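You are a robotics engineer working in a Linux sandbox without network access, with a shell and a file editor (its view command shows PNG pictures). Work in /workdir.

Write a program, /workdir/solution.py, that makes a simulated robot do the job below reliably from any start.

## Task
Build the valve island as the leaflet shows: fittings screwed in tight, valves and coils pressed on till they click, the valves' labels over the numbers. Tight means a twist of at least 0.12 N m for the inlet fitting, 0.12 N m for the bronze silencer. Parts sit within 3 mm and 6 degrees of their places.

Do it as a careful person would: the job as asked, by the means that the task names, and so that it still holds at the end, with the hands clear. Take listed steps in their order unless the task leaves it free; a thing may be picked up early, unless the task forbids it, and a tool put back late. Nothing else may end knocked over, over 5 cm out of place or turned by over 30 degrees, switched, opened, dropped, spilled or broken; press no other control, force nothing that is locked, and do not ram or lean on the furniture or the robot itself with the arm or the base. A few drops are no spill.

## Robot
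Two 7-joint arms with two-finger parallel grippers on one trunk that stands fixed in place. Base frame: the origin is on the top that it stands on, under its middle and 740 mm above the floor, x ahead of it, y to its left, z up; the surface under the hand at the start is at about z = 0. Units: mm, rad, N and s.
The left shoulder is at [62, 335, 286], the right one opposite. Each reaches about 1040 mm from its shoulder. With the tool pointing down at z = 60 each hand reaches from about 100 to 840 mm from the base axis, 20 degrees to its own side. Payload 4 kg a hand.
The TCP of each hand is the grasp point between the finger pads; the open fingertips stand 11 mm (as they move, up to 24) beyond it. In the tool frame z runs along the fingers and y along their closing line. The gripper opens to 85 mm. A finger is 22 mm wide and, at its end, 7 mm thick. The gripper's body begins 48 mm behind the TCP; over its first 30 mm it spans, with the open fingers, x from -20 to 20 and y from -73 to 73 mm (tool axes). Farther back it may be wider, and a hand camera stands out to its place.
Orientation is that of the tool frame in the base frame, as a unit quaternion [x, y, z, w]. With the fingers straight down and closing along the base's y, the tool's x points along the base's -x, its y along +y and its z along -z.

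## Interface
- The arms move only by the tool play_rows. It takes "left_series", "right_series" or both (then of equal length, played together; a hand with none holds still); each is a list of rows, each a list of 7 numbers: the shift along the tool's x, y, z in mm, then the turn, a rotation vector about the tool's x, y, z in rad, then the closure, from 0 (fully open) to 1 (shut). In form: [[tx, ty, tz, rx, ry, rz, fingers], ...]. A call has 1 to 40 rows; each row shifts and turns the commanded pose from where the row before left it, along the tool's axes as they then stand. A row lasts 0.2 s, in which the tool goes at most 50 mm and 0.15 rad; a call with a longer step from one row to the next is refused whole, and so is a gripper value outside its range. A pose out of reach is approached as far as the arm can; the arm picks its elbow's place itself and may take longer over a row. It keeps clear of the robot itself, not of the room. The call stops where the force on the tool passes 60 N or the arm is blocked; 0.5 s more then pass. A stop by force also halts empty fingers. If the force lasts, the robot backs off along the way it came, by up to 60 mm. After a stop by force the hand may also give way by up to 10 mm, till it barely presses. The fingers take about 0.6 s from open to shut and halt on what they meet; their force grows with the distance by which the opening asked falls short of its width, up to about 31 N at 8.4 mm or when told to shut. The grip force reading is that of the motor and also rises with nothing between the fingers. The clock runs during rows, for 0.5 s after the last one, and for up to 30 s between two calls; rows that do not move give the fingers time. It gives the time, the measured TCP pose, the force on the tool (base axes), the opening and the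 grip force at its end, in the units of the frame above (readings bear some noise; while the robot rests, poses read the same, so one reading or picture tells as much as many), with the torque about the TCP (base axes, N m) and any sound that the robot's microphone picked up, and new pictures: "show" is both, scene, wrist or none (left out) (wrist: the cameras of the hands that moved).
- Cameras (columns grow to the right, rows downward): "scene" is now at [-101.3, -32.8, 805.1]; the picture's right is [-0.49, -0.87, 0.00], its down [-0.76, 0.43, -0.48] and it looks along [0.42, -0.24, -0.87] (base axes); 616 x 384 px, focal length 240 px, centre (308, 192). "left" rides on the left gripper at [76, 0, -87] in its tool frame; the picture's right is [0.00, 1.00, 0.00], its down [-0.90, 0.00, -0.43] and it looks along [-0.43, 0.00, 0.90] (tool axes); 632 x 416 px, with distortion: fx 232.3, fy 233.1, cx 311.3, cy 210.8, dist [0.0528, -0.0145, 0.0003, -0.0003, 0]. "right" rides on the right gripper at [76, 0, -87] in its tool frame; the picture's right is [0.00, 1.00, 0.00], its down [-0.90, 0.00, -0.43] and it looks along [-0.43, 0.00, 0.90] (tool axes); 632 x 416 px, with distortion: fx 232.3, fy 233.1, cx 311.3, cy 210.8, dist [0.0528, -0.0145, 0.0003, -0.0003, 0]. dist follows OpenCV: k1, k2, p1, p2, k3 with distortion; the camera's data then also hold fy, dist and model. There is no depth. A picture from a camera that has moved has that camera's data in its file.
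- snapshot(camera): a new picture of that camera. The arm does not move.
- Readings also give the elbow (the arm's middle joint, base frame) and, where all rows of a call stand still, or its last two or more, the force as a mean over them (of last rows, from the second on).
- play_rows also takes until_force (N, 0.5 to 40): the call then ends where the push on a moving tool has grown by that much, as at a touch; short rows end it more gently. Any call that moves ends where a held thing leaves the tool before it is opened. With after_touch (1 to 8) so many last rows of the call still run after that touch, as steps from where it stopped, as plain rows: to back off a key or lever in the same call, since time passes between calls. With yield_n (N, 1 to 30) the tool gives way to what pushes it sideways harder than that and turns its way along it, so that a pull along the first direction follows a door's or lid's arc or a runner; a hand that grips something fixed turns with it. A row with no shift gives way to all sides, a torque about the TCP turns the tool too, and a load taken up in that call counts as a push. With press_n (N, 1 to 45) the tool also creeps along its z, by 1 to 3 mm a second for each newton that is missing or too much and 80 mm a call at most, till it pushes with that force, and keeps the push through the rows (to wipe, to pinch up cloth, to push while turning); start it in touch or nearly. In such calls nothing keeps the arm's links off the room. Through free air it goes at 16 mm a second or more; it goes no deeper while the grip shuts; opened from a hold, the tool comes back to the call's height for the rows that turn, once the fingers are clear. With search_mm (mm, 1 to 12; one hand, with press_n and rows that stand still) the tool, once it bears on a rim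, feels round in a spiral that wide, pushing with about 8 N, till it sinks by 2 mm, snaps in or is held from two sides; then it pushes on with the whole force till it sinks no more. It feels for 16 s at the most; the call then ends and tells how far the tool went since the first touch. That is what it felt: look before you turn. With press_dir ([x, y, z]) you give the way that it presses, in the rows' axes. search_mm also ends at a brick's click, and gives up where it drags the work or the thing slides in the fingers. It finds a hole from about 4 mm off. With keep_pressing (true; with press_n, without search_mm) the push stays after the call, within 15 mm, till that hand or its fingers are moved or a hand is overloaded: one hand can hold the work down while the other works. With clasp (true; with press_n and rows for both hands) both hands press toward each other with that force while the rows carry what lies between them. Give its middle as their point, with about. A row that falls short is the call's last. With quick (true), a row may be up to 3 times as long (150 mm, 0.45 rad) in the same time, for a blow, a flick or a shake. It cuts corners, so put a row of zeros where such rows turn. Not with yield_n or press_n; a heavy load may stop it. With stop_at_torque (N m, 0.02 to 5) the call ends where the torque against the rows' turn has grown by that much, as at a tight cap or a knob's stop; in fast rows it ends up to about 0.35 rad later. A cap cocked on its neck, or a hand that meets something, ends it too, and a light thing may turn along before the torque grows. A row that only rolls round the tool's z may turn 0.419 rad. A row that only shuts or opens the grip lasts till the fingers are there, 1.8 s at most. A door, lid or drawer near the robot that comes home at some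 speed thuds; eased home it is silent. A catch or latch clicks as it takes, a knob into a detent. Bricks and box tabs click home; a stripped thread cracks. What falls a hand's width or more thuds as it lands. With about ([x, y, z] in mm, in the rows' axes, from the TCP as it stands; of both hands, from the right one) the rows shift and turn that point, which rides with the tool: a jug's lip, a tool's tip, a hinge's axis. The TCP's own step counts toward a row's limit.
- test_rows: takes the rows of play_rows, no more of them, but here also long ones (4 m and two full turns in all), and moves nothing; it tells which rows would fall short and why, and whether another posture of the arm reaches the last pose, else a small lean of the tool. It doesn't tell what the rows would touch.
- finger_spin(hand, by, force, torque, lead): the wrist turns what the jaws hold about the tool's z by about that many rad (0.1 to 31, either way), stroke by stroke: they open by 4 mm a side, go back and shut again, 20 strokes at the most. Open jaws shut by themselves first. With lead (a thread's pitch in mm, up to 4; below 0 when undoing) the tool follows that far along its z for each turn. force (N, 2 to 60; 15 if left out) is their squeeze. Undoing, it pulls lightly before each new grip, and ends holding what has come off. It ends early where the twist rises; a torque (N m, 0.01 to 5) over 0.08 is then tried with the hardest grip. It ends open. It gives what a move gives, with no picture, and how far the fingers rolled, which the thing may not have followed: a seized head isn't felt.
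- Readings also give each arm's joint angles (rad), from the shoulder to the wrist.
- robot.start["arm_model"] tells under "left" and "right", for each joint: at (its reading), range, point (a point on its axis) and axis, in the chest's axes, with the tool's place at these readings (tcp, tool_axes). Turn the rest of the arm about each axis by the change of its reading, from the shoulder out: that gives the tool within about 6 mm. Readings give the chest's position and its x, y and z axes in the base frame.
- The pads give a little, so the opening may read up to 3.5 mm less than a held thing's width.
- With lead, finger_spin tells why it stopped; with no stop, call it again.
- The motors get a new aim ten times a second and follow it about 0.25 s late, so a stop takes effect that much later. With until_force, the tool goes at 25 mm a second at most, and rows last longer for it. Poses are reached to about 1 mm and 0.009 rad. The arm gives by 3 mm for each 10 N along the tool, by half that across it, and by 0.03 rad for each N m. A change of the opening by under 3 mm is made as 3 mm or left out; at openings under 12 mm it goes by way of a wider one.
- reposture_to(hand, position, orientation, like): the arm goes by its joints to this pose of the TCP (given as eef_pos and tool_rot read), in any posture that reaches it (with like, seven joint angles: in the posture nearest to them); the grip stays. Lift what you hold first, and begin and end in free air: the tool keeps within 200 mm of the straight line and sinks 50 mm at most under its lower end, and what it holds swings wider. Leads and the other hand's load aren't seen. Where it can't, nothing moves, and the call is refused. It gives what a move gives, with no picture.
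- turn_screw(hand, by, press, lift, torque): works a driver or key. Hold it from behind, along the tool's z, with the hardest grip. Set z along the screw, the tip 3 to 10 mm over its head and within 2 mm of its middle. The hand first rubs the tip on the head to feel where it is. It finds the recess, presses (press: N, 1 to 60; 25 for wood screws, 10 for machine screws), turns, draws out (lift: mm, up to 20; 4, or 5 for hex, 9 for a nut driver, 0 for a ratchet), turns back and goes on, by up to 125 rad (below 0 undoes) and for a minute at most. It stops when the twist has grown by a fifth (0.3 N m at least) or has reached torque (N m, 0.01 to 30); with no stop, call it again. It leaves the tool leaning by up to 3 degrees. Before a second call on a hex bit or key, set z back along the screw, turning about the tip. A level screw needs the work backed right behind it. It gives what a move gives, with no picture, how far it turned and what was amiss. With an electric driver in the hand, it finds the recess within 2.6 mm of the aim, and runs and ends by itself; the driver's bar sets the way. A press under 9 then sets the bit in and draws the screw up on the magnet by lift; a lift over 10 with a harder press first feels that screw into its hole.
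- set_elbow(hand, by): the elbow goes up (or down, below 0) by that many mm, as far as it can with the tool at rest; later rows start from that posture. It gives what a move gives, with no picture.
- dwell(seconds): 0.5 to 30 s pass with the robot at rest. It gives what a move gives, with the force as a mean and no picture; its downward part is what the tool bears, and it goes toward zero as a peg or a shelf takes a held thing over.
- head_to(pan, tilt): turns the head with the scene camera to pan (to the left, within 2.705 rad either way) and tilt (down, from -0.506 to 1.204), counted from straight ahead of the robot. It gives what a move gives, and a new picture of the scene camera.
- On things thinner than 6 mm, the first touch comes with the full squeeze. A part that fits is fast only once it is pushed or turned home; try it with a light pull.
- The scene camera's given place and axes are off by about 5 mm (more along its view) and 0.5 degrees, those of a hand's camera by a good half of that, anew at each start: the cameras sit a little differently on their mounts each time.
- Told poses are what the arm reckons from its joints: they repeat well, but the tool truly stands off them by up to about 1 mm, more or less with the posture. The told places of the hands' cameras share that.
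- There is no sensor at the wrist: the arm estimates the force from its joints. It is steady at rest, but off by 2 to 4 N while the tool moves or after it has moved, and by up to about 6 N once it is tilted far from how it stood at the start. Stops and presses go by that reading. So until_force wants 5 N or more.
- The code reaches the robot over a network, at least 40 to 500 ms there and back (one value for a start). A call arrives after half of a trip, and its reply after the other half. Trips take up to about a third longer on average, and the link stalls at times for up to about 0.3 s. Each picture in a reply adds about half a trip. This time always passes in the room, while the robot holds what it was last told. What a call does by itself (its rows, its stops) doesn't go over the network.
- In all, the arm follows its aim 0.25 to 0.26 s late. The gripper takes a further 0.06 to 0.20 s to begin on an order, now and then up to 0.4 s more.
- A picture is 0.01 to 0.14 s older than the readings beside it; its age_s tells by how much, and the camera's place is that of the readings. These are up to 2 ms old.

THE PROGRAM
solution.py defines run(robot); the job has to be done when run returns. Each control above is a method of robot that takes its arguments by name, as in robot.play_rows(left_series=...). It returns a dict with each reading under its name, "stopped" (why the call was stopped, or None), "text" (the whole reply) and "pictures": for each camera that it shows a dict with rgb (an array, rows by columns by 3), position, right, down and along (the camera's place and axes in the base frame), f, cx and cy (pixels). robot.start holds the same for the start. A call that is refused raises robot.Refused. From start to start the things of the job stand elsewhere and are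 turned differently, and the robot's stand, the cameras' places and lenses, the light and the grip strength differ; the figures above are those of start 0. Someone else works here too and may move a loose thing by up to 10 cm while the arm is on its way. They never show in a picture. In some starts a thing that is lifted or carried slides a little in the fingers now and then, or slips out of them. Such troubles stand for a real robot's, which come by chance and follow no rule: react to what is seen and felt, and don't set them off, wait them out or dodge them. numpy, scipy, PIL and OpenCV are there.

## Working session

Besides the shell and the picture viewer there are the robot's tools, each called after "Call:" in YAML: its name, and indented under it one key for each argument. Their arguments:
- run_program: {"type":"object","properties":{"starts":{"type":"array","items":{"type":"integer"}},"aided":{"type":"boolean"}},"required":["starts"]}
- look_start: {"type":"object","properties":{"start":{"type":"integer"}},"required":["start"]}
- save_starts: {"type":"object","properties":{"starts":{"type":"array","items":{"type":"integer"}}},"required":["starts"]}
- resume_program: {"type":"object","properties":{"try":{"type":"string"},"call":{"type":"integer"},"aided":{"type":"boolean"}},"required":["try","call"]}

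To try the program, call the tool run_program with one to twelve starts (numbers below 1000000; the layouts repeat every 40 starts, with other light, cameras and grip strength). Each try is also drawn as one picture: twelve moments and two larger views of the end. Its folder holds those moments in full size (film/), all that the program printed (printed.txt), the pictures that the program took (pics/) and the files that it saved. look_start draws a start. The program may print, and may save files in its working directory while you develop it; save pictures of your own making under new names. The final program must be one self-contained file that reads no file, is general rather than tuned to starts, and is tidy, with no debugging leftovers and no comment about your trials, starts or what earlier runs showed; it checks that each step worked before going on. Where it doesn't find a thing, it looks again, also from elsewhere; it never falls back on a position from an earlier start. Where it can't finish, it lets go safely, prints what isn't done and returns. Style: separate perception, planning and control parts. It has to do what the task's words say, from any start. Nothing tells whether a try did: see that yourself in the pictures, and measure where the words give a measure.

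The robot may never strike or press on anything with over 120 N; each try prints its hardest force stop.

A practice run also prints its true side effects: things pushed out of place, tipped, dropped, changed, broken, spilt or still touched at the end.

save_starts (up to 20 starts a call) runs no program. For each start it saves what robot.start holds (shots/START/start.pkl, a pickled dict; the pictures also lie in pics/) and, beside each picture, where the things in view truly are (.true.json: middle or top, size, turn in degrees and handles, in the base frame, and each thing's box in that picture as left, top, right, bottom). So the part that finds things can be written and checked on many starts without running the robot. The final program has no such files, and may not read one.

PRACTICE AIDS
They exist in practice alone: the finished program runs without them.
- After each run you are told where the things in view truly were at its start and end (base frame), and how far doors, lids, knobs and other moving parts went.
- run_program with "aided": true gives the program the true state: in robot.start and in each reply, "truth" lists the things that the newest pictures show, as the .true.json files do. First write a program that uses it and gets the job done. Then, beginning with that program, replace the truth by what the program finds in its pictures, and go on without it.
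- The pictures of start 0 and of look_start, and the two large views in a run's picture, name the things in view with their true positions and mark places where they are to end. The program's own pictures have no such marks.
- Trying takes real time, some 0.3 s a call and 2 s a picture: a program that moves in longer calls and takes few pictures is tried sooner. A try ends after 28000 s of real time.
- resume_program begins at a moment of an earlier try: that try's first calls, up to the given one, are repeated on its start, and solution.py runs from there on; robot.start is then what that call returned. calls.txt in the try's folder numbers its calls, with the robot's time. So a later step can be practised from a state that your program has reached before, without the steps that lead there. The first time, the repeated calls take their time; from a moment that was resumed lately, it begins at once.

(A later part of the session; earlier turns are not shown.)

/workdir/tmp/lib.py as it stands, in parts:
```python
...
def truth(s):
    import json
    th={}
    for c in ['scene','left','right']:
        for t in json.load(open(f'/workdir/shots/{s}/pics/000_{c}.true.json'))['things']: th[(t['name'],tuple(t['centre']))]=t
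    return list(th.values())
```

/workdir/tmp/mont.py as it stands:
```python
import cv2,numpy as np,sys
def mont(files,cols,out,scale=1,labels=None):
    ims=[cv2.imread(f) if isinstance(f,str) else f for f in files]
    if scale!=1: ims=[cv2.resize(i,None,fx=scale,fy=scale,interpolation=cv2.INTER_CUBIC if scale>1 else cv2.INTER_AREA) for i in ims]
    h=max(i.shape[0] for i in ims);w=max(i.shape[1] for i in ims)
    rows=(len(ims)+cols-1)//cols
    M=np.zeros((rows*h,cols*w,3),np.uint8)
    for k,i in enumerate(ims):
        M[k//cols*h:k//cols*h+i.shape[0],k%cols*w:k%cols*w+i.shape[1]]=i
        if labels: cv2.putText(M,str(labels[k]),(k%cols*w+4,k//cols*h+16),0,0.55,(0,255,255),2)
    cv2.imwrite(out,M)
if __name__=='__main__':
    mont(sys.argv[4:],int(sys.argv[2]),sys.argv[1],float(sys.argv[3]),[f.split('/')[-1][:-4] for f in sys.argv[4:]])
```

```bash
cd /workdir; cat dev/p0_basics.py dev/p1_shapes.py dev/p2_things.py
```

```text
"""Builds the valve island: fittings screwed in, valves and coils pressed on.

The parts of this file, in order: geometry, shapes, perception, planning, control, the job.
Units are mm, rad and N. A pose is a 4 x 4 matrix that maps a thing's frame into the base frame.
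"""
from collections import namedtuple
from functools import cached_property, lru_cache
from itertools import product

import cv2
import numpy as np
from scipy.spatial.transform import Rotation

# ======================================================================================
# Geometry
# ======================================================================================

X, Y, Z = np.eye(3)
DEG = np.pi / 180


def unit(v):
    v = np.asarray(v, float)
    return v / np.maximum(np.linalg.norm(v, axis=-1, keepdims=True), 1e-12)


def pose(axes=None, origin=(0, 0, 0)):
    T = np.eye(4)
    if axes is not None:
        T[:3, :3] = axes
    T[:3, 3] = origin
    return T


def shift(x=0.0, y=0.0, z=0.0):
    return pose(None, (x, y, z))


def turn(axis, angle):
    return pose(cv2.Rodrigues(np.asarray(axis, float) * angle)[0])


def twist(motion):
    """The pose for a shift (first three numbers) and a rotation vector (last three)."""
    motion = np.asarray(motion, float)
    return pose(cv2.Rodrigues(motion[3:].copy())[0], motion[:3])


def inverse(T):
    return pose(T[:3, :3].T, -T[:3, :3].T @ T[:3, 3])


def carry(T, points):
    return np.asarray(points, float) @ T[:3, :3].T + T[:3, 3]


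def aim(z, x, origin=(0, 0, 0)):
    """The pose with this z axis whose x axis is nearest to x."""
    z = unit(z)
    x = unit(np.asarray(x, float) - z * np.dot(x, z))
    return pose(np.column_stack([x, np.cross(z, x), z]), origin)


def heading(angle):
    return np.array([np.cos(angle), np.sin(angle), 0.0])


def bearing(v):
    return float(np.arctan2(v[1], v[0]))


def rotation_between(A, B):
    """The rotation vector, in A's axes, that turns pose A into pose B."""
    return Rotation.from_matrix(A[:3, :3].T @ B[:3, :3]).as_rotvec()


def angle_between(A, B):
    return float(np.linalg.norm(rotation_between(A, B)))


def distance(A, B):
    return float(np.linalg.norm(A[:3, 3] - B[:3, 3]))


def blend(A, B, share):
    """The pose that share of the way from A to B."""
    T = A @ turn(rotation_between(A, B), share)
    T[:3, 3] = A[:3, 3] + share * (B[:3, 3] - A[:3, 3])
    return T


def raised(T, height):
    return shift(z=height) @ T


def wrap(angle):
    return (angle + np.pi) % (2 * np.pi) - np.pi


# ======================================================================================
# Shapes: what the things look like and how much room they take
# ======================================================================================

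class Solid:
    """A convex piece between two level rings of corners, each in anticlockwise order."""

    def __init__(self, low, high, paint, smooth=False, top_paint=None, lines="all"):
        """lines tells which of its edges pictures are searched for: all, outline, top or none."""
        self.low, self.high = np.asarray(low, float), np.asarray(high, float)
        self.paint, self.top_paint, self.smooth, self.lines = paint, top_paint, smooth, lines
        self.sides = unit(np.cross(np.roll(self.low, -1, 0) - self.low, self.high - self.low))
        self.normals = np.vstack([self.sides, -Z, Z])
        self.offsets = np.r_[(self.sides * self.low).sum(1), -self.low[0, 2], self.high[0, 2]]

    def edges(self):
        """Each edge's two ends, the normals of its two faces, and whether it is a crease."""
        for k, side in enumerate(self.sides):
            following, crease = (k + 1) % len(self.sides), self.lines != "outline"
            if self.lines != "none":
                yield self.high[k], self.high[following], side, Z, crease
            if self.lines in ("all", "outline"):
                yield self.low[k], self.low[following], side, -Z, crease
                yield self.low[k], self.high[k], side, self.sides[k - 1], crease and not self.smooth

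    def skin(self, spacing):
        """Points spread evenly over the faces, each with its normal and its paint."""
        height = self.high[0, 2] - self.low[0, 2]
        lengths = np.linalg.norm(np.roll(self.low, -1, 0) - self.low, axis=1)
        marks = np.r_[0, np.cumsum(lengths)]
        for way, share in product(marks[-1] * middles(marks[-1], spacing), middles(height, spacing)):
            k = np.searchsorted(marks, way) - 1
            ring = self.low + share * (self.high - self.low)
            step = (ring[(k + 1) % len(ring)] - ring[k]) * (way - marks[k]) / lengths[k]
            yield ring[k] + step, self.sides[k], self.paint
        top_paint = self.paint if self.top_paint is None else self.top_paint
        for ring, normal, paint in ((self.low, -Z, self.paint), (self.high, Z, top_paint)):
            start, size = ring.min(0), np.ptp(ring, axis=0)
            for a, b in product(middles(size[0], spacing), middles(size[1], spacing)):
                point = start + size * (a, b, 0)
                if (self.normals @ point - self.offsets).max() < 1e-6:
                    yield point, normal, paint


def middles(length, spacing):
    """The middles, as shares of a length, of its equal pieces of about that spacing."""
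    count = max(1, int(length / spacing + 0.537))
    return (np.arange(count) + 0.5) / count


def circle(radius, z, at=(0, 0), corners=20):
    angles = np.arange(corners) * 2 * np.pi / corners
    return np.column_stack([at[0] + radius * np.cos(angles), at[1] + radius * np.sin(angles),
                            np.full(corners, z)])


def box(xs, ys, zs, paint=None, **style):
    rings = [[(xs[0], ys[0], z), (xs[1], ys[0], z), (xs[1], ys[1], z), (xs[0], ys[1], z)] for z in zs]
    return Solid(*rings, paint, **style)


def centred_box(length, width, zs, paint=None, **style):
    return box((-length / 2, length / 2), (-width / 2, width / 2), zs, paint, **style)


def rod(radii, zs, paint=None, at=(0, 0), **style):
    radii = np.broadcast_to(radii, 2)
    return Solid(circle(radii[0], zs[0], at), circle(radii[1], zs[1], at), paint, True, **style)


def hexagon(flats, zs, paint):
    return Solid(*(circle(flats / np.sqrt(3), z, corners=6) for z in zs), paint)


class Shape:
    """Solids in one frame, with rings drawn on their top faces and spots of other paint."""

    def __init__(self, solids, rings=(), spots=(), spacing=2.5, grain=4.0):
        self.solids = solids
        self.normals = np.vstack([solid.normals for solid in solids])
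        self.offsets = np.concatenate([solid.offsets for solid in solids])
        self.starts = np.cumsum([0] + [len(solid.offsets) for solid in solids[:-1]])
        self.corners = np.vstack([ring for solid in solids for ring in (solid.low, solid.high)])
        self.middle = (self.corners.min(0) + self.corners.max(0)) / 2
        self.radius = np.linalg.norm(self.corners - self.middle, axis=1).max()
        edges = [edge for solid in solids for edge in solid.edges()]
        edges += [(a, b, Z, Z, True) for ring in rings for a, b in zip(ring, np.roll(ring, -1, 0))]
        marks = [(a + share * (b - a), unit(b - a), first, second, crease)
                 for a, b, first, second, crease in edges
                 for share in middles(np.linalg.norm(b - a), spacing)]
        if marks:
            self.edge, self.tangent, self.first, self.second, self.crease = map(np.array, zip(*marks))
        marks = [mark for solid in solids if solid.paint for mark in solid.skin(grain) if mark[2]]
        if marks:
            outer = self.depth(np.array([point + 0.3 * normal for point, normal, _ in marks])) > 0
            marks = [mark for mark, keep in zip(marks, outer) if keep] + list(spots)
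            self.skin, self.facing, self.paint = map(np.array, zip(*marks))

    def depth(self, points):
        """About how far each point is outside the shape; below zero inside it."""
        heights = points @ self.normals.T - self.offsets
        return np.maximum.reduceat(heights, self.starts, axis=-1).min(-1)

    def hides(self, points, eye, margin=-0.15):
        """Whether the shape, grown by the margin, is in the way from the eye to each point."""
        room = self.offsets + margin - self.normals @ eye
        rate = (points - eye) @ self.normals.T
        share = room / np.where(np.abs(rate) < 1e-9, 1e-9, rate)
        enter = np.maximum.reduceat(np.where(rate < -1e-9, share, 0), self.starts, axis=1)
        leave = np.minimum.reduceat(np.where(rate < -1e-9, 1, share), self.starts, axis=1)
        return (enter < np.minimum(leave, 1)).any(1)

    def edges_seen(self, eye):
        """The indices of the edge points that show from this eye."""
        sight = eye - self.edge
        first, second = (sight * self.first).sum(1) > 0, (sight * self.second).sum(1) > 0
        index = np.flatnonzero((first ^ second) | (self.crease & first))
        return index[~self.hides(self.edge[index], eye)]

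    def skin_seen(self, eye):
        """The indices of the surface points that show from this eye, and how squarely."""
        square = (unit(eye - self.skin) * self.facing).sum(1)
        index = np.flatnonzero(square > 0.15)
        index = index[~self.hides(self.skin[index], eye)]
        return index, square[index]


# --- The work -------------------------------------------------------------------------
# The manifold's frame: origin on the bench under its middle, x away from the numbers,
# y towards the inlet. A part's frame: origin under its foot, z up as it is fitted; a
# valve's label is at its -x end.

DECK = 30.0
PIN_X, PIN_HEIGHT = (-20.0, 8.0), 6.5
STATION_Y = [38.0 * (2.5 - k) for k in range(6)]
INLET_PORT, EXHAUST_PORTS = (0.0, 143.0), [(25.0, -143.0), (-25.0, -143.0)]
RACK_TOP, RACK_HOLES = 12.0, [(0.0, y) for y in (-55.0, 0.0, 55.0)]
VALVE_TOP, STEM_TOP, STEM_X = 26.0, 47.0, 26.0
COIL_HEIGHT = 22.0
THREAD = 8.0

# The leaflet: the valves from station 1 to 6, each with its number of stems.
VALVE_ROW = [("red", 2), ("white", 1), ("blue", 2), ("yellow", 1), ("green", 1), ("orange", 2)]

MANIFOLD = Shape(
    [centred_box(90, 326, (0, DECK), "pale", lines="top"), centred_box(96, 356, (0, 6), lines="none")]
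    + [rod((4.0, 3.3), (DECK, DECK + PIN_HEIGHT - 0.3), None, at, lines="outline")
       for at in product(PIN_X, STATION_Y)],
    rings=[circle(6.7, DECK - 0.9, at) for at in [INLET_PORT] + EXHAUST_PORTS], spacing=4, grain=12)
RACK = Shape(
    [centred_box(36, 156, (0, RACK_TOP), "dark", lines="top"), centred_box(40, 176, (0, 3), lines="none")],
    rings=[circle(6.8, RACK_TOP, at) for at in RACK_HOLES], spacing=3, grain=8)

Kind = namedtuple("Kind", "name family shape rests paints stems")
"""A sort of part. rests maps the ways it can lie on the bench to its pose there."""


def stem_places(count):
    return [STEM_X, -STEM_X][:count]


def valve_kind(colour, count):
    paint = "pale" if colour == "white" else colour
    solids = [centred_box(82, 20, (0, 8), "pale"), centred_box(82, 20, (8, VALVE_TOP), paint)]
    for x in stem_places(count):
        solids += [rod(4, (VALVE_TOP, STEM_TOP - 1), "pale", (x, 0), lines="outline")]
    rests = {"upright": np.eye(4)}
    for name, side in (("left", 1), ("right", -1)):
        rests[name] = shift(z=10) @ turn(X, side * 90 * DEG) @ shift(z=-17)
    return Kind(colour + " valve", "valve", Shape(solids), rests, (paint,), count)


def fitting_kind(name, head, droop, paints):
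    solids = [rod(6, (0, THREAD), "bronze", lines="outline"), hexagon(20, (THREAD, 20), paints[0])] + head
    lying = shift(z=11.5) @ turn(Y, 90 * DEG + droop) @ shift(z=-20)
    on_head = shift(z=head[-1].high[0, 2]) @ turn(X, np.pi)
    return Kind(name, "fitting", Shape(solids, spacing=2, grain=3.5),
                {"lying": lying, "upright": np.eye(4), "inverted": on_head}, paints, 0)


def coil_kind():
    ring = [(point, Z, "pale") for point in circle(7.4, COIL_HEIGHT, corners=12)]
    bore = [(point, Z, "dark") for point in circle(2.5, COIL_HEIGHT, corners=5)]
    body = rod(10.7, (0, COIL_HEIGHT), "dark", top_paint="", lines="outline")
    shape = Shape([body], [circle(9.45, COIL_HEIGHT), circle(5.45, COIL_HEIGHT)], ring + bore, 2, 5)
    lying = shift(z=10.7) @ turn(Y, 90 * DEG) @ shift(z=-COIL_HEIGHT / 2)
    rests = {"upright": np.eye(4), "lying": lying, "inverted": shift(z=COIL_HEIGHT) @ turn(X, np.pi)}
    return Kind("coil", "coil", shape, rests, ("dark", "pale"), 0)


VALVES = [valve_kind(colour, count) for colour, count in VALVE_ROW]
INLET = fitting_kind("inlet fitting", [rod(9.5, (20, 32), "pale"), rod(9.7, (32, 36), "blue")],
                     0.0, ("pale", "blue"))
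SILENCER = fitting_kind("silencer", [rod((8.7, 7.7), (20, 43.5), "bronze")], 7 * DEG, ("bronze",))
COIL = coil_kind()


# --- The robot ------------------------------------------------------------------------

HANDS = ("left", "right")
FULL_OPENING = 85.0
HAND_CAMERA = aim((-0.430, 0, 0.903), Y, (76.35, 0, -86.8))
PALM = [box((-20, 20), (-45, 45), (-95, -47)), rod(41, (-170, -88)),
        box((-57, -30), (-20, 20), (-118, -73))]
CAMERA_BODY = [box((67, 104), (-14, 14), (-112, -73)), box((35, 91), (-47, 47), (-162, -132))]
MAST = Shape([box((-75, 30), (-28, 28), (0, 760)), rod(62, (0, 14))], spacing=1000)


def finger_reach(width):
    """How far the fingertips stand beyond the TCP at this opening."""
    return np.sqrt(57.5 ** 2 - (width / 2 - 5.5) ** 2) - 33.0


def fingers(width, pieces):
    """Boxes for both fingers; a piece is its half width, its span outward and its span up."""
    tip = finger_reach(width)
    return [box((-half, half), sorted(side * (width / 2 + np.array(out))), (tip - up[1], tip - up[0]))
            for side in (1, -1) for half, out, up in pieces]


@lru_cache(maxsize=None)
def hand_solids(width):
    pieces = [(11, (0, 7), (0, 37.5)), (7, (7, 13), (7, 26)), (14, (4, 22), (26, 44))]
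    links = [box((-19, 19), sorted((side * max(width / 2 - 14, 3), side * min(width / 2 + 43, 73))),
                 (-92, finger_reach(width) - 41)) for side in (1, -1)]
    return fingers(width, pieces) + links + PALM


@lru_cache(maxsize=None)
def hand_outline(width):
    """The hand as it blocks its own camera."""
    return Shape(hand_solids(width), spacing=1000)


def pads(width):
    """The finger pads as the hand's camera sees them."""
    solids = []
    for pad in fingers(width, [(10.8, (0.1, 6.8), (4.0, 38.0))]):
        tip = pad.high * (0.7, 1, 1) + (0, 0, 3.0)
        solids += [pad, Solid(pad.high, tip, None, lines="outline")]
    return Shape(solids, spacing=2)


class Arm:
    """The kinematics of one arm, for many postures at once."""

    LINKS = ((0, 1, 52), (1, 3, 52), (3, 5, 48), (5, 6, 44))

    def __init__(self, model, chest):
        self.at = np.array(model["at"])
        self.limits = np.array(model["range"])
        self.points = carry(chest, model["point"])
        self.axes = unit(np.array(model["axis"]) @ chest[:3, :3].T)
        x, _, z = model["tool_axes"]
        self.tool = chest @ aim(z, x, model["tcp"])
        self.foot = self.points[0] * (1, 1, 0)

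    def forward(self, joints):
        """The tool poses, and the points and directions of the joints' axes."""
        joints = np.atleast_2d(joints)
        R, t = np.broadcast_to(np.eye(3), (len(joints), 3, 3)), np.zeros((len(joints), 3))
        points, axes = [], []
        for point, axis, angle in zip(self.points, self.axes, (joints - self.at).T[:, :, None, None]):
            points.append(R @ point + t)
            axes.append(R @ axis)
            K = np.cross(np.eye(3), axis)
            R = R @ (np.eye(3) + np.sin(angle) * K + (1 - np.cos(angle)) * (K @ K))
            t = points[-1] - R @ point
        T = np.tile(np.eye(4), (len(joints), 1, 1))
        T[:, :3, :3], T[:, :3, 3] = R, t
        return T @ self.tool, np.stack(points, 1), np.stack(axes, 1)

    def links(self, joints):
        """The two ends and the radius of each of the arm's links."""
        points = self.forward(joints)[1]
        points[:, 0] = self.foot
        return [(points[:, a], points[:, b], radius) for a, b, radius in self.LINKS]

    def outline(self, joints):
        """The links as shapes with their poses."""
        return [(link_shape(round(np.linalg.norm(b - a), -1), radius), aim(b[0] - a[0], (0.6, 0.7, 0.01), a[0]))
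                for a, b, radius in self.links(joints)]


@lru_cache(maxsize=None)
def link_shape(length, radius):
    ends = [circle(radius + 16, z, corners=8) for z in (-radius, length + radius)]
    return Shape([Solid(*ends, None, lines="none")])
```

```bash
cd /workdir; cat dev/p3_view.py; cat tmp/lib.py; cat dev/x0.py dev/e1.py
```

```text
# ======================================================================================
# Perception
# ======================================================================================

def cloud(paint, share, mean, spread, ties):
    """A cluster of a paint's colours (see View.colours), from its spreads and their correlations."""
    ab, av, bv = ties
    covariance = np.outer(spread, spread) * [[1, ab, av], [ab, 1, bv], [av, bv, 1]]
    return paint, share, mean, np.linalg.inv(np.linalg.cholesky(covariance))


#CLOUDS
PAINT_CLOUDS = [cloud(*row) for row in [
    ("mat", 3, (0, 0, -0.05), (0.035, 0.035, 0.2), (0, 0, 0)),
    ("red", 1, (1.3, 0.1, -0.5), (0.2, 0.1, 0.3), (0, 0, 0)),
    ("blue", 1, (-0.35, 0.85, -0.3), (0.15, 0.15, 0.3), (0, 0, 0)),
    ("yellow", 1, (0.45, -1.1, 0), (0.08, 0.25, 0.3), (0, 0, 0)),
    ("green", 1, (-0.65, -0.35, -0.3), (0.2, 0.1, 0.3), (0, 0, 0)),
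    ("orange", 1, (0.85, -0.6, 0), (0.1, 0.2, 0.3), (0, 0, 0)),
    ("pale", 1, (0.22, 0.08, 0.35), (0.06, 0.05, 0.3), (0, 0, 0)),
    ("bronze", 1, (0.5, -0.5, 0), (0.1, 0.15, 0.3), (0, 0, 0)),
    ("dark", 1, (0.15, 0.08, -1.1), (0.1, 0.1, 0.35), (0, 0, 0)),
]]
#END


def sample(image, pixels):
    """An image's values at fractional pixels, given in an array of any shape."""
    flat = np.asarray(pixels, np.float32).reshape(-1, 2)
    rows = np.zeros((len(flat) // 1024 + 1, 1024, 2), np.float32)
    rows.reshape(-1, 2)[:len(flat)] = flat
    values = cv2.remap(image, rows, None, cv2.INTER_LINEAR, borderMode=cv2.BORDER_REPLICATE)
    return values.reshape(-1, *image.shape[2:])[:len(flat)].reshape(pixels.shape[:-1] + image.shape[2:])


class View:
    """A picture with its camera's pose and lens, and the things known to block its sight."""

    def __init__(self, picture, mount=np.eye(4), blockers=(), bench=None):
        """mount corrects the told camera pose; bench holds points spread over the bench's mat."""
        self.bench = bench
        self.rgb = np.asarray(picture["rgb"])[..., :3].astype(np.float32)
        self.told = aim(picture["along"], picture["right"], picture["position"])
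        self.mount, self.blockers = mount, list(blockers)
        self.focal = np.array([picture["f"], picture.get("fy", picture["f"])])
        self.centre = np.array([picture["cx"], picture["cy"]]) - 0.5
        self.lens = np.array(picture.get("dist", np.zeros(5)), float)
        self.size = np.array(self.rgb.shape[1::-1])
        self.tone = cv2.GaussianBlur(np.sqrt(self.rgb + 4), (0, 0), 0.6)

    @property
    def camera(self):
        return self.told @ self.mount

    @property
    def eye(self):
        return self.camera[:3, 3]

    def project(self, points):
        local = carry(inverse(self.camera), points)
        flat = np.clip(local[..., :2] / np.maximum(local[..., 2:], 1e-3), -1.7, 1.7)
        x, y = flat[..., 0], flat[..., 1]
        k1, k2, p1, p2, k3 = self.lens
        r2 = np.minimum(x * x + y * y, 3.2)
        gain = 1 + r2 * (k1 + r2 * (k2 + r2 * k3))
        bent = np.stack([x * gain + 2 * p1 * x * y + p2 * (r2 + 2 * x * x),
                         y * gain + 2 * p2 * x * y + p1 * (r2 + 2 * y * y)], -1)
        return bent * self.focal + self.centre

    def rays(self, pixels):
        flat = (np.asarray(pixels, float).reshape(-1, 1, 2) - self.centre) / self.focal
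        flat = cv2.undistortPoints(flat, np.eye(3), self.lens).reshape(-1, 2)
        return np.column_stack([flat, np.ones(len(flat))]) @ self.camera[:3, :3].T

    def on_level(self, pixels, z):
        """Where the rays of these pixels meet the level z."""
        rays = self.rays(pixels)
        return self.eye + rays * ((z - self.eye[2]) / np.minimum(rays[:, 2:], -1e-3))

    def scale(self, point):
        """Millimetres per pixel at a point."""
        return max((np.asarray(point) - self.eye) @ self.camera[:3, 2], 1.0) / self.focal[0]

    def shows(self, points, border=4, skip=None):
        """Whether each point is in the picture and behind no known thing."""
        pixels = self.project(points)
        seen = ((pixels > border) & (pixels < self.size - 1 - border)).all(1)
        for shape, T in self.blockers:
            if shape is not skip and seen.any():
                back = inverse(T)
                seen[seen] = ~shape.hides(carry(back, points[seen]), carry(back, self.eye), 0.4)
        return seen

    @cached_property
    def colours(self):
        """Per pixel, on a log scale and against the mat's: red to green, blue to green, brightness."""
        red, green, blue = np.log(cv2.GaussianBlur(self.rgb, (0, 0), 0.6) + 10).transpose(2, 0, 1)
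        colours = np.dstack([red - green, blue - green, (red + green + blue) / 3])
        mat = sample(colours, self.project(self.bench[self.shows(self.bench)]))
        mat = mat if len(mat) >= 15 else colours.reshape(-1, 3)
        colours -= np.median(mat[mat[:, 0] <= np.percentile(mat[:, 0], 70)], 0)
        coarse = cv2.resize(colours, None, fx=0.125, fy=0.125, interpolation=cv2.INTER_NEAREST)
        on_mat = (np.abs(coarse) < (0.07, 0.07, 0.9)).all(2).astype(np.float32)
        light = cv2.GaussianBlur(on_mat * coarse[..., 2], (0, 0), 3) / (cv2.GaussianBlur(on_mat, (0, 0), 3) + 0.02)
        colours[..., 2] -= cv2.resize(light, tuple(self.size))
        return colours

    @cached_property
    def paints(self):
        """Per paint, a picture of how likely each pixel shows it."""
        odds = {}
        for paint, share, mean, inverse_spread in PAINT_CLOUDS:
            miss = cv2.transform(self.colours - np.float32(mean), np.float32(inverse_spread))
            cloud = np.float32(share * np.linalg.det(inverse_spread)) / (1 + (miss * miss).sum(2) / 6) ** 4.5
            odds[paint] = odds.get(paint, 0) + cloud
        total = sum(odds.values()) + np.float32(1e-4)
        return {paint: cloud / total for paint, cloud in odds.items()}


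Edges = namedtuple("Edges", "index target normal weight")


def find_edges(view, shape, T, reach):
    """For each edge point that shows, the picture's edge within reach pixels across it."""
    index = shape.edges_seen(carry(inverse(T), view.eye))
    index = index[view.shows(carry(T, shape.edge[index]), skip=shape)]
    pixels = view.project(carry(T, shape.edge[index]))
    along = view.project(carry(T, shape.edge[index] + 0.5 * shape.tangent[index])) - pixels
    along = unit(along)
    normal = along[:, ::-1] * (1, -1)
    steps = np.arange(-np.ceil(2 * reach) - 2, np.ceil(2 * reach) + 3) * 0.5
    lines = pixels[:, None] + steps[:, None] * normal[:, None]
    profile = sum(sample(view.tone, lines + side * along[:, None]) for side in (-0.8, 0, 0.8)) / 3
    slope = np.linalg.norm(profile[:, 2:] - profile[:, :-2], axis=2)
    before, at, after, steps = slope[:, :-2], slope[:, 1:-1], slope[:, 2:], steps[2:-2]
    worth = np.where((at >= before) & (at > after), at / (at + 0.6), 0) * np.exp(-(steps / reach) ** 2)
    best = np.arange(len(index)), worth.argmax(1)
    before, at, after = before[best], at[best], after[best]
    offset = steps[best[1]] + 0.25 * np.clip((after - before) / np.maximum(2 * at - before - after, 1e-6), -1, 1)
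    weight = np.where(worth[best] > 0, at ** 2 / (at ** 2 + 0.45 ** 2), 0)
    return Edges(index, pixels + offset[:, None] * normal, normal, weight)


def edge_misses(view, shape, T, edges):
    return ((view.project(carry(T, shape.edge[edges.index])) - edges.target) * edges.normal).sum(1)


def settle(misses, weight, values, spread, tolerance):
    """One robust Gauss-Newton step; spread is how far each value is expected from zero."""
    base = misses(values)
    slopes = np.column_stack([(misses(values + 0.01 * step) - base) / 0.01 for step in np.diag(spread)])
    weight = weight / (1 + (base / tolerance) ** 2) ** 2
    normal = slopes.T @ (slopes * weight[:, None]) + np.eye(len(spread))
    return values - spread * np.linalg.solve(normal, slopes.T @ (weight * base) + values / spread)


Sighting = namedtuple("Sighting", "kind rest pose paint edge share")
"""A part found in a picture: how well its paints and edges agree, and the share of it that shows."""

SLIDES = [(1, 0, 0, 0, 0, 0), (0, 1, 0, 0, 0, 0)]
SWIVEL = (0, 0, 0, 0, 0, 1)


def refine(views, shape, posed, spread, reaches):
    """The pose that lays the shape's edges on the pictures'; posed maps free values to a pose."""
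    values, spread = np.zeros(len(spread)), np.array(spread, float)
    for reach in reaches:
        found = [(view, find_edges(view, shape, posed(values), reach)) for view in views]
        weight = np.concatenate([edges.weight for _, edges in found])

        def misses(values):
            T = posed(values)
            return np.concatenate([edge_misses(view, shape, T, edges) for view, edges in found])

        values = settle(misses, weight, values, spread, reach / 2)
    return posed(values)


def refine_resting(views, shape, T, rolls=False, reaches=(4, 3, 2, 1.5, 1.2)):
    """Refines a pose by sliding and swivelling it on its support, and maybe by rolling it."""
    middle = carry(T, shape.middle)

    def posed(values):
        moved = shift(*(middle + (*values[:2], 0))) @ turn(Z, values[2]) @ shift(*-middle) @ T
        return moved @ turn(Z, values[3]) if rolls else moved

    return refine(views, shape, posed, (4, 4, 0.1, 0.3)[:3 + rolls], reaches)


def edge_support(view, shape, T):
    """The share of the shape's visible edges that the picture bears out."""
    edges = find_edges(view, shape, T, 1.5)
    fit = edges.weight * np.exp(-(edge_misses(view, shape, T, edges) / 1.1) ** 2)
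    return float(fit.mean()) if len(fit) else 0.0


def paint_agreement(view, shape, index, pixels):
    """How likely the pixels (one for each skin point, along the last axis) have that point's paint."""
    agreement = np.zeros(pixels.shape[:-1])
    for paint in set(shape.paint[index]):
        own = shape.paint[index] == paint
        agreement[..., own] = sample(view.paints[paint], pixels[..., own, :])
    return agreement


def judge(view, kind, rest, T):
    shape = kind.shape
    index, square = shape.skin_seen(carry(inverse(T), view.eye))
    points = carry(T, shape.skin[index])
    weight = square * view.shows(points, skip=shape)
    paint = weight @ paint_agreement(view, shape, index, view.project(points)) / max(weight.sum(), 1e-6)
    return Sighting(kind, rest, T, float(paint), edge_support(view, shape, T), weight.sum() / square.sum())


def merit(sighting):
    return sighting.paint * sighting.edge if sighting.share > 0.55 else 0.0


def is_round(kind, rest):
    return kind.family != "valve" and rest != "lying"


def best_sighting(view, kind, place, rests):
    """The best way to see a part of this kind about this place on the bench."""
    shape, trials = kind.shape, []
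    steps = np.arange(-3, 4) * (4.0 if kind.family == "valve" else 2.5)
    slides = np.array([(a, b, 0) for a, b in product(steps, steps)])
    for rest in rests:
        for yaw in [0] if is_round(kind, rest) else np.arange(24) * 15 * DEG:
            T = turn(Z, yaw) @ kind.rests[rest]
            T = shift(*(np.asarray(place) - carry(T, shape.middle))[:2]) @ T
            index, square = shape.skin_seen(carry(inverse(T), view.eye))
            index, square = index[::1 + len(index) // 90], square[::1 + len(index) // 90]
            points = carry(T, shape.skin[index])
            agreement = paint_agreement(view, shape, index, view.project(points + slides[:, None]))
            scores = agreement @ square / square.sum()
            trials.append((scores.max(), rest, yaw, shift(*slides[scores.argmax()]) @ T))
    trials.sort(key=lambda trial: -trial[0])
    chosen = []
    for score, rest, yaw, T in trials:
        fresh = all(rest != other[0] or abs(wrap(yaw - other[1])) > 40 * DEG for other in chosen)
        if fresh and score > max(0.3, 0.7 * trials[0][0]) and len(chosen) < 5:
            chosen.append((rest, yaw, T))
    return max((sight(view, kind, rest, T) for rest, _, T in chosen), key=merit, default=None)


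def sight(view, kind, rest, T):
    """Fits a part to the picture, starting from a pose near its true one."""
    reach = np.clip(3.0 / view.scale(T[:3, 3]), 2, 5)
    T = refine_resting([view], kind.shape, T, reaches=(reach, reach, 0.7 * reach, 1.5))
    if kind.family != "fitting":
        return judge(view, kind, rest, refine_resting([view], kind.shape, T, reaches=(1.3, 1.2)))
    T = max((T @ turn(Z, roll * DEG) for roll in range(0, 60, 10)),
            key=lambda rolled: edge_support(view, kind.shape, rolled))
    return judge(view, kind, rest, refine_resting([view], kind.shape, T, rest == "lying", (2, 1.5, 1.2)))


def seeds(view, kind, ground):
    """The places among a grid of bench points where the picture has the kind's paints."""
    pixels = view.project(ground)
    spacing = np.linalg.norm(ground[0, 1] - ground[0, 0])
    blur = (8.0 if kind.family == "valve" else 5.0) / spacing
    inside = ((pixels > 0) & (pixels < view.size - 1)).all(-1)
    shares = [cv2.GaussianBlur(sample(view.paints[paint], pixels) * inside, (0, 0), blur) for paint in kind.paints]
    strength = sum(shares)
    mixed = np.min([cv2.GaussianBlur(share, (0, 0), blur) for share in shares], 0) > 0.025
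    peaks = (strength >= cv2.dilate(strength, np.ones((7, 7)))) & (strength > 0.42) & mixed
    places = ground[peaks][np.argsort(-strength[peaks])]
    return places[view.shows(places)]


import glob,os
for _f in sorted(glob.glob('/workdir/dev/p[0-9]*.py')):
    exec(compile(open(_f).read(),_f,'exec'))
import pickle
from mont import mont
def L(f): return pickle.load(open(f,'rb'))
def gam(i,g=0.6): return (255*(np.clip(i,0,255)/255.)**g).astype(np.uint8)
def toolpose(last,h): return pose(Rotation.from_quat(last[h+'_tool_rot']).as_matrix(),last[h+'_eef_pos'])
def overlay(view,items,zoom=4,crop=None,pad=12,g=0.7):
    pts=[]
    for shape,T in items:
        i=shape.edges_seen(carry(inverse(T),view.eye)); P=carry(T,shape.edge[i]); P=P[view.shows(P,skip=shape)]; pts.append(view.project(P))
    allp=np.vstack(pts) if pts else np.zeros((0,2))
    if crop is None:
        if len(allp)==0: crop=(0,0,*view.size)
        else:
            a=np.maximum(allp.min(0)-pad,0).astype(int); b=np.minimum(allp.max(0)+pad,view.size).astype(int); crop=(*a,*b)
    im=gam(view.rgb[crop[1]:crop[3],crop[0]:crop[2],::-1],g)
    if zoom>20: zoom=zoom/max(im.shape[:2])
    im=cv2.resize(im,None,fx=zoom,fy=zoom,interpolation=cv2.INTER_CUBIC)
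    for p in allp:
        q=np.round((p-crop[:2]+0.5)*zoom-0.5).astype(int)
        if 0<=q[0]<im.shape[1] and 0<=q[1]<im.shape[0]: im[q[1]:q[1]+1+(zoom>3),q[0]:q[0]+1+(zoom>3)]=(255,0,255)
    return im
np.set_printoptions(precision=2,suppress=True,linewidth=170)
def ortho(view,T,xs,ys,z,res):
    # picture: up = +x, right = -y of frame T
    a=np.arange(xs[1],xs[0],-res); b=np.arange(ys[1],ys[0],-res)
    A,B=np.meshgrid(a,b,indexing='ij'); P=carry(T,np.dstack([A,B,np.full(A.shape,z)]))
    m=view.project(P).astype(np.float32)
    return cv2.remap(view.rgb,m,None,cv2.INTER_LINEAR)[...,::-1].astype(np.uint8).copy()
def truth(s):
    import json
    th={}
    for c in ['scene','left','right']:
        for t in json.load(open(f'/workdir/shots/{s}/pics/000_{c}.true.json'))['things']: th[(t['name'],tuple(t['centre']))]=t
    return list(th.values())
import numpy as np, cv2, pickle, os, sys
from scipy.spatial.transform import Rotation as Rot
def unit(v):
    v=np.asarray(v,float); return v/np.linalg.norm(v)
def frame(z,x):
    z=unit(z); x=np.asarray(x,float); x=unit(x-z*(x@z)); return np.column_stack([x,np.cross(z,x),z])
def down(yaw):
    return frame([0,0,-1],[np.cos(yaw),np.sin(yaw),0])
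class X:
    def __init__(s,robot):
        s.r=robot; s.last=robot.start; s.grip={'left':0,'right':0}; s.n=0
    def pose(s,h):
        return np.array(s.last[h+'_eef_pos'],float),Rot.from_quat(s.last[h+'_tool_rot']).as_matrix()
    def rows(s,h,p,R,step=45,turn=0.14):
        p0,R0=s.pose(h); p=np.asarray(p,float)
        rv=Rot.from_matrix(R0.T@R).as_rotvec()
        n=max(1,int(np.ceil(max(np.linalg.norm(p-p0)/step,np.linalg.norm(rv)/turn))))
        out=[]
        for k in range(n):
            Rk=R0@Rot.from_rotvec(rv*k/n).as_matrix()
            out.append([float(a) for a in list(Rk.T@(p-p0)/n)+list(rv/n)]+[s.grip[h]])
        return out
    def go(s,h,p,R,step=45,turn=0.14,**kw):
        rows=s.rows(h,p,R,step,turn)
        while rows:
            s.last=s.r.play_rows(**{h+'_series':rows[:40]},**kw); rows=rows[40:]
        s.rep(h,p,R)
        return s.last
    def rep(s,h,p=None,R=None):
        q,Q=s.pose(h)
        e='' if p is None else 'err %s %.3f'%(np.round(q-p,1),np.linalg.norm(Rot.from_matrix(R.T@Q).as_rotvec()))
        print(h,'t',s.last['time'],q,e,'F',s.last[h+'_contact_force'],'M',s.last[h+'_moment'],'w',s.last[h+'_width'],'q',s.last[h+'_joint angles'],s.last['stopped'],s.last.get('sound'))
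    def snap(s,c,name=None):
        r=s.r.snapshot(camera=c); pic=r['pictures'][c]
        s.n+=1
        pickle.dump(dict(pic=pic,last={k:v for k,v in s.last.items() if k!='pictures'},truth=r.get('truth')),open('%02d_%s.pkl'%(s.n,name or c),'wb'))
        return pic
    def look(s,h,target,dirn,dist,xhint):
        # camera looks at target along dirn; picture up is about xhint
        a=unit(dirn); up=np.asarray(xhint,float); up=unit(up-a*(up@a))
        A=np.array([-0.43,0,0.90]);A/=np.linalg.norm(A); U=np.array([A[2],0,-A[0]])
        R=np.column_stack([a,up,np.cross(a,up)])@np.column_stack([A,U,np.cross(A,U)]).T
        c=np.asarray(target,float)-a*dist
        return c-R@np.array([76,0,-87.]),R
def run(robot):
    x=X(robot)
    x.go('left',[350,550,330],down(np.pi))
    x.go('right',[330,-93,200],down(np.pi))
    def rows(rs,**k):
        x.last=robot.play_rows(right_series=rs,**k); x.rep('right')
    print('zeros'); 
    for i in range(2): rows([[0]*7]*2)
    print('small')
    for i in range(4): rows([[0.5,0,0,0,0,0,0]])
    for i in range(3): rows([[0,0,0,0,0.004,0,0]])
    print('back and forth')
    for i in range(3):
        rows([[40,0,0,0,0,0,0]]*2); rows([[-40,0,0,0,0,0,0]]*2)
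    print('slow end')
    rows([[40,0,0,0,0,0,0]]*2+[[0]*7]*3); rows([[-40,0,0,0,0,0,0]]*2+[[0]*7]*3)
    for g in (0.2,0.4,0.5,0.6,0.7,0.8,0.9,1.0,0.6,0.4,0):
        rows([[0]*6+[g]]); print(g,x.last['right_grip_force']); x.snap('right','g%02d'%(g*10))
    print(x.last['text'])
    # look at the right gripper from the left one
    x.go('right',[400,0,200],down(np.pi))
    p,R=x.look('left',[400,0,270],[0,-1,-0.3],330,[0,0,-1])
    x.go('left',p,R); x.snap('left')
    x.grip['right']=1; rows([[0]*6+[1]]); x.snap('left')
    x.go('right',[400,0,200],down(np.pi/2)); x.snap('left')
    x.grip['right']=0.6; rows([[0]*6+[.6]]); x.snap('left')
    x.grip['right']=0; rows([[0]*6+[0]]); x.snap('left')
    x.go('left',[350,550,330],down(np.pi))
    for yaw in (90,45,0,-45):
        p,R=x.look('right',[280,68,30],[-0.25*np.cos(np.radians(yaw)),-0.25*np.sin(np.radians(yaw)),-1],200,[np.cos(np.radians(yaw)),np.sin(np.radians(yaw)),0])
        x.go('right',p,R); x.snap('right')
```

View /workdir/start0/pics/000_scene.png

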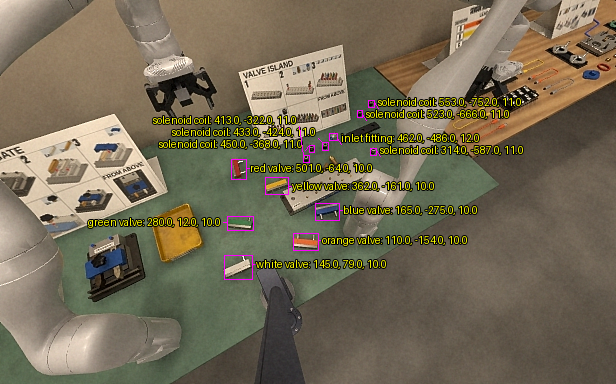

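```bash
cd /workdir; ls runs/004_start3 runs/004_start3/* | head -60; cat tmp/a4.py; python3 - <<'E'
import sys; sys.path.insert(0,'tmp')
from lib import *
for t in truth(3): print(t)
E
```

```text
runs/004_start3/01_scene.pkl
runs/004_start3/02_right.pkl
runs/004_start3/03_right.pkl
runs/004_start3/04_right.pkl
runs/004_start3/05_right.pkl
runs/004_start3/06_right.pkl
runs/004_start3/07_right.pkl
runs/004_start3/calls.txt
runs/004_start3/film.png
runs/004_start3/printed.txt
runs/004_start3/solution.py

runs/004_start3:
01_scene.pkl
02_right.pkl
03_right.pkl
04_right.pkl
05_right.pkl
06_right.pkl
07_right.pkl
calls.txt
film
film.png
pics
printed.txt
solution.py

runs/004_start3/film:
00_0s.png
01_0s.png
02_5s.png
03_5s.png
04_5s.png
05_5s.png
06_10s.png
07_10s.png
08_16s.png
09_16s.png
10_19s.png
11_19s.png

runs/004_start3/pics:
000_left.json
000_left.png
000_right.json
000_right.png
000_scene.json
000_scene.png
006_scene.json
006_scene.png
008_right.json
008_right.png
010_right.json
010_right.png
013_right.json
013_right.png
015_right.json
015_right.png
018_right.json
018_right.png
from lib import *
out={}
for s in range(40):
    d=L(f'../shots/{s}/start.pkl')
    arms={h:Arm(d['arm_model'][h],shift(*d['chest position'])) for h in HANDS}
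    bl=[b for h in HANDS for b in arms[h].outline(d[h+'_joint angles'])]
    v=View(d['pictures']['scene'],blockers=bl)
    res=5; a=np.arange(-100,800,res); b=np.arange(-900,900,res); A,B=np.meshgrid(a,b,indexing='ij'); P=np.dstack([A,B,np.full(A.shape,30)]).astype(float)
    seen=v.shows(P.reshape(-1,3)).reshape(A.shape); c=np.log(sample(v.rgb,v.project(P))+6)
    rg=c[...,0]-c[...,1]; mat=np.median(c[seen&(rg<np.percentile(rg[seen],25))],0); c-=mat
    pale=((c[...,0]-c[...,1]>0.14)&(c[...,2]-c[...,1]>-0.12)&(c[...,1]>0)).astype(np.float32)*2-1; pale*=seen
    best=(-1e9,)
    k=np.arange(-40,41)*res; KA,KB=np.meshgrid(k,k,indexing='ij')
    for yaw in np.arange(-80,81,2)*DEG:
        u=abs(KA*np.cos(yaw)+KB*np.sin(yaw)); w=abs(-KA*np.sin(yaw)+KB*np.cos(yaw))
        ins=(u<45)&(w<163); band=(u<68)&(w<190)&~ins
        r=cv2.filter2D(pale,-1,(ins/ins.sum()-band/band.sum()).astype(np.float32),borderType=cv2.BORDER_CONSTANT)
        i=np.unravel_index(r.argmax(),r.shape)
        if r[i]>best[0]: best=(r[i],a[i[0]],b[i[1]],yaw)
    out[s]=shift(best[1],best[2])@turn(Z,best[3]); print(s,np.array([best[0],best[1],best[2],best[3]/DEG]),end='; ')
pickle.dump(out,open('manis.pkl','wb'))
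ims=[];P={'valve':[],'coil':[],'fit':[]}
for s in range(40):
    d=L(f'../shots/{s}/start.pkl'); ims.append(ortho(View(d['pictures']['scene']),out[s],(-400,700),(-750,750),0,4))
    for t in truth(s): P['valve' if 'valve' in t['name'] else 'coil' if 'coil' in t['name'] else 'fit'].append(carry(inverse(out[s]),t['centre']))
mont(ims[:20],5,'m0.png',1,list(range(20)))
for k in P: print(k,np.min(P[k],0),np.max(P[k],0))
print([ (s,t['name'],t['tilt']) for s in range(40) for t in truth(s) if t['tilt']!={'valve':90,'coil':0,'fitting':90,'silencer':97}[t['name'].split()[1]]])
{'name': 'red valve', 'centre': [170.0, 275.0, 10.0], 'size': [20.0, 82.0, 47.0], 'yaw': -142.0, 'tilt': 90, 'foot_top_z': [0.0, 20.0]}
{'name': 'white valve', 'centre': [444.0, 177.0, 10.0], 'size': [20.0, 82.0, 47.0], 'yaw': -142.0, 'tilt': 90, 'foot_top_z': [0.0, 20.0], 'box': [495, 37, 554, 116]}
{'name': 'blue valve', 'centre': [355.0, 438.0, 10.0], 'size': [20.0, 82.0, 47.0], 'yaw': 133.0, 'tilt': 90, 'foot_top_z': [0.0, 20.0]}
{'name': 'yellow valve', 'centre': [260.0, 289.0, 10.0], 'size': [20.0, 82.0, 47.0], 'yaw': 109.0, 'tilt': 90, 'foot_top_z': [0.0, 20.0]}
{'name': 'green valve', 'centre': [448.0, 311.0, 10.0], 'size': [20.0, 82.0, 47.0], 'yaw': -140.0, 'tilt': 90, 'foot_top_z': [0.0, 20.0], 'box': [601, 46, 636, 117]}
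{'name': 'orange valve', 'centre': [229.0, 396.0, 10.0], 'size': [20.0, 82.0, 47.0], 'yaw': 103.0, 'tilt': 90, 'foot_top_z': [0.0, 20.0]}
{'name': 'solenoid coil', 'centre': [455.0, -41.0, 11.0], 'size': [22.0, 21.0, 22.0], 'yaw': -129.0, 'tilt': 0, 'foot_top_z': [0.0, 22.0], 'box': [341, 86, 360, 106]}
{'name': 'solenoid coil', 'centre': [580.0, -183.0, 11.0], 'size': [22.0, 21.0, 22.0], 'yaw': -111.0, 'tilt': 0, 'foot_top_z': [0.0, 22.0], 'box': [246, 177, 263, 194]}
{'name': 'solenoid coil', 'centre': [382.0, -112.0, 11.0], 'size': [22.0, 21.0, 22.0], 'yaw': 68.0, 'tilt': 0, 'foot_top_z': [0.0, 22.0], 'box': [285, 11, 305, 40]}
{'name': 'solenoid coil', 'centre': [421.0, 47.0, 11.0], 'size': [22.0, 21.0, 22.0], 'yaw': -172.0, 'tilt': 0, 'foot_top_z': [0.0, 22.0], 'box': [411, 52, 435, 76]}
{'name': 'solenoid coil', 'centre': [210.0, -249.0, 11.0], 'size': [22.0, 21.0, 22.0], 'yaw': -119.0, 'tilt': 0, 'foot_top_z': [0.0, 22.0]}
{'name': 'solenoid coil', 'centre': [181.0, 43.0, 11.0], 'size': [22.0, 21.0, 22.0], 'yaw': -74.0, 'tilt': 0, 'foot_top_z': [0.0, 22.0]}
{'name': 'solenoid coil', 'centre': [355.0, 192.0, 11.0], 'size': [22.0, 21.0, 22.0], 'yaw': -132.0, 'tilt': 0, 'foot_top_z': [0.0, 22.0], 'box': [549, -3, 581, 8]}
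{'name': 'solenoid coil', 'centre': [116.0, 13.0, 11.0], 'size': [22.0, 21.0, 22.0], 'yaw': 64.0, 'tilt': 0, 'foot_top_z': [0.0, 22.0]}
{'name': 'solenoid coil', 'centre': [337.0, -1.0, 11.0], 'size': [22.0, 21.0, 22.0], 'yaw': -99.0, 'tilt': 0, 'foot_top_z': [0.0, 22.0]}
{'name': 'inlet fitting', 'centre': [192.0, -159.0, 12.0], 'size': [23.0, 23.0, 36.0], 'yaw': 143.0, 'tilt': 90, 'foot_top_z': [0.0, 23.0]}
```

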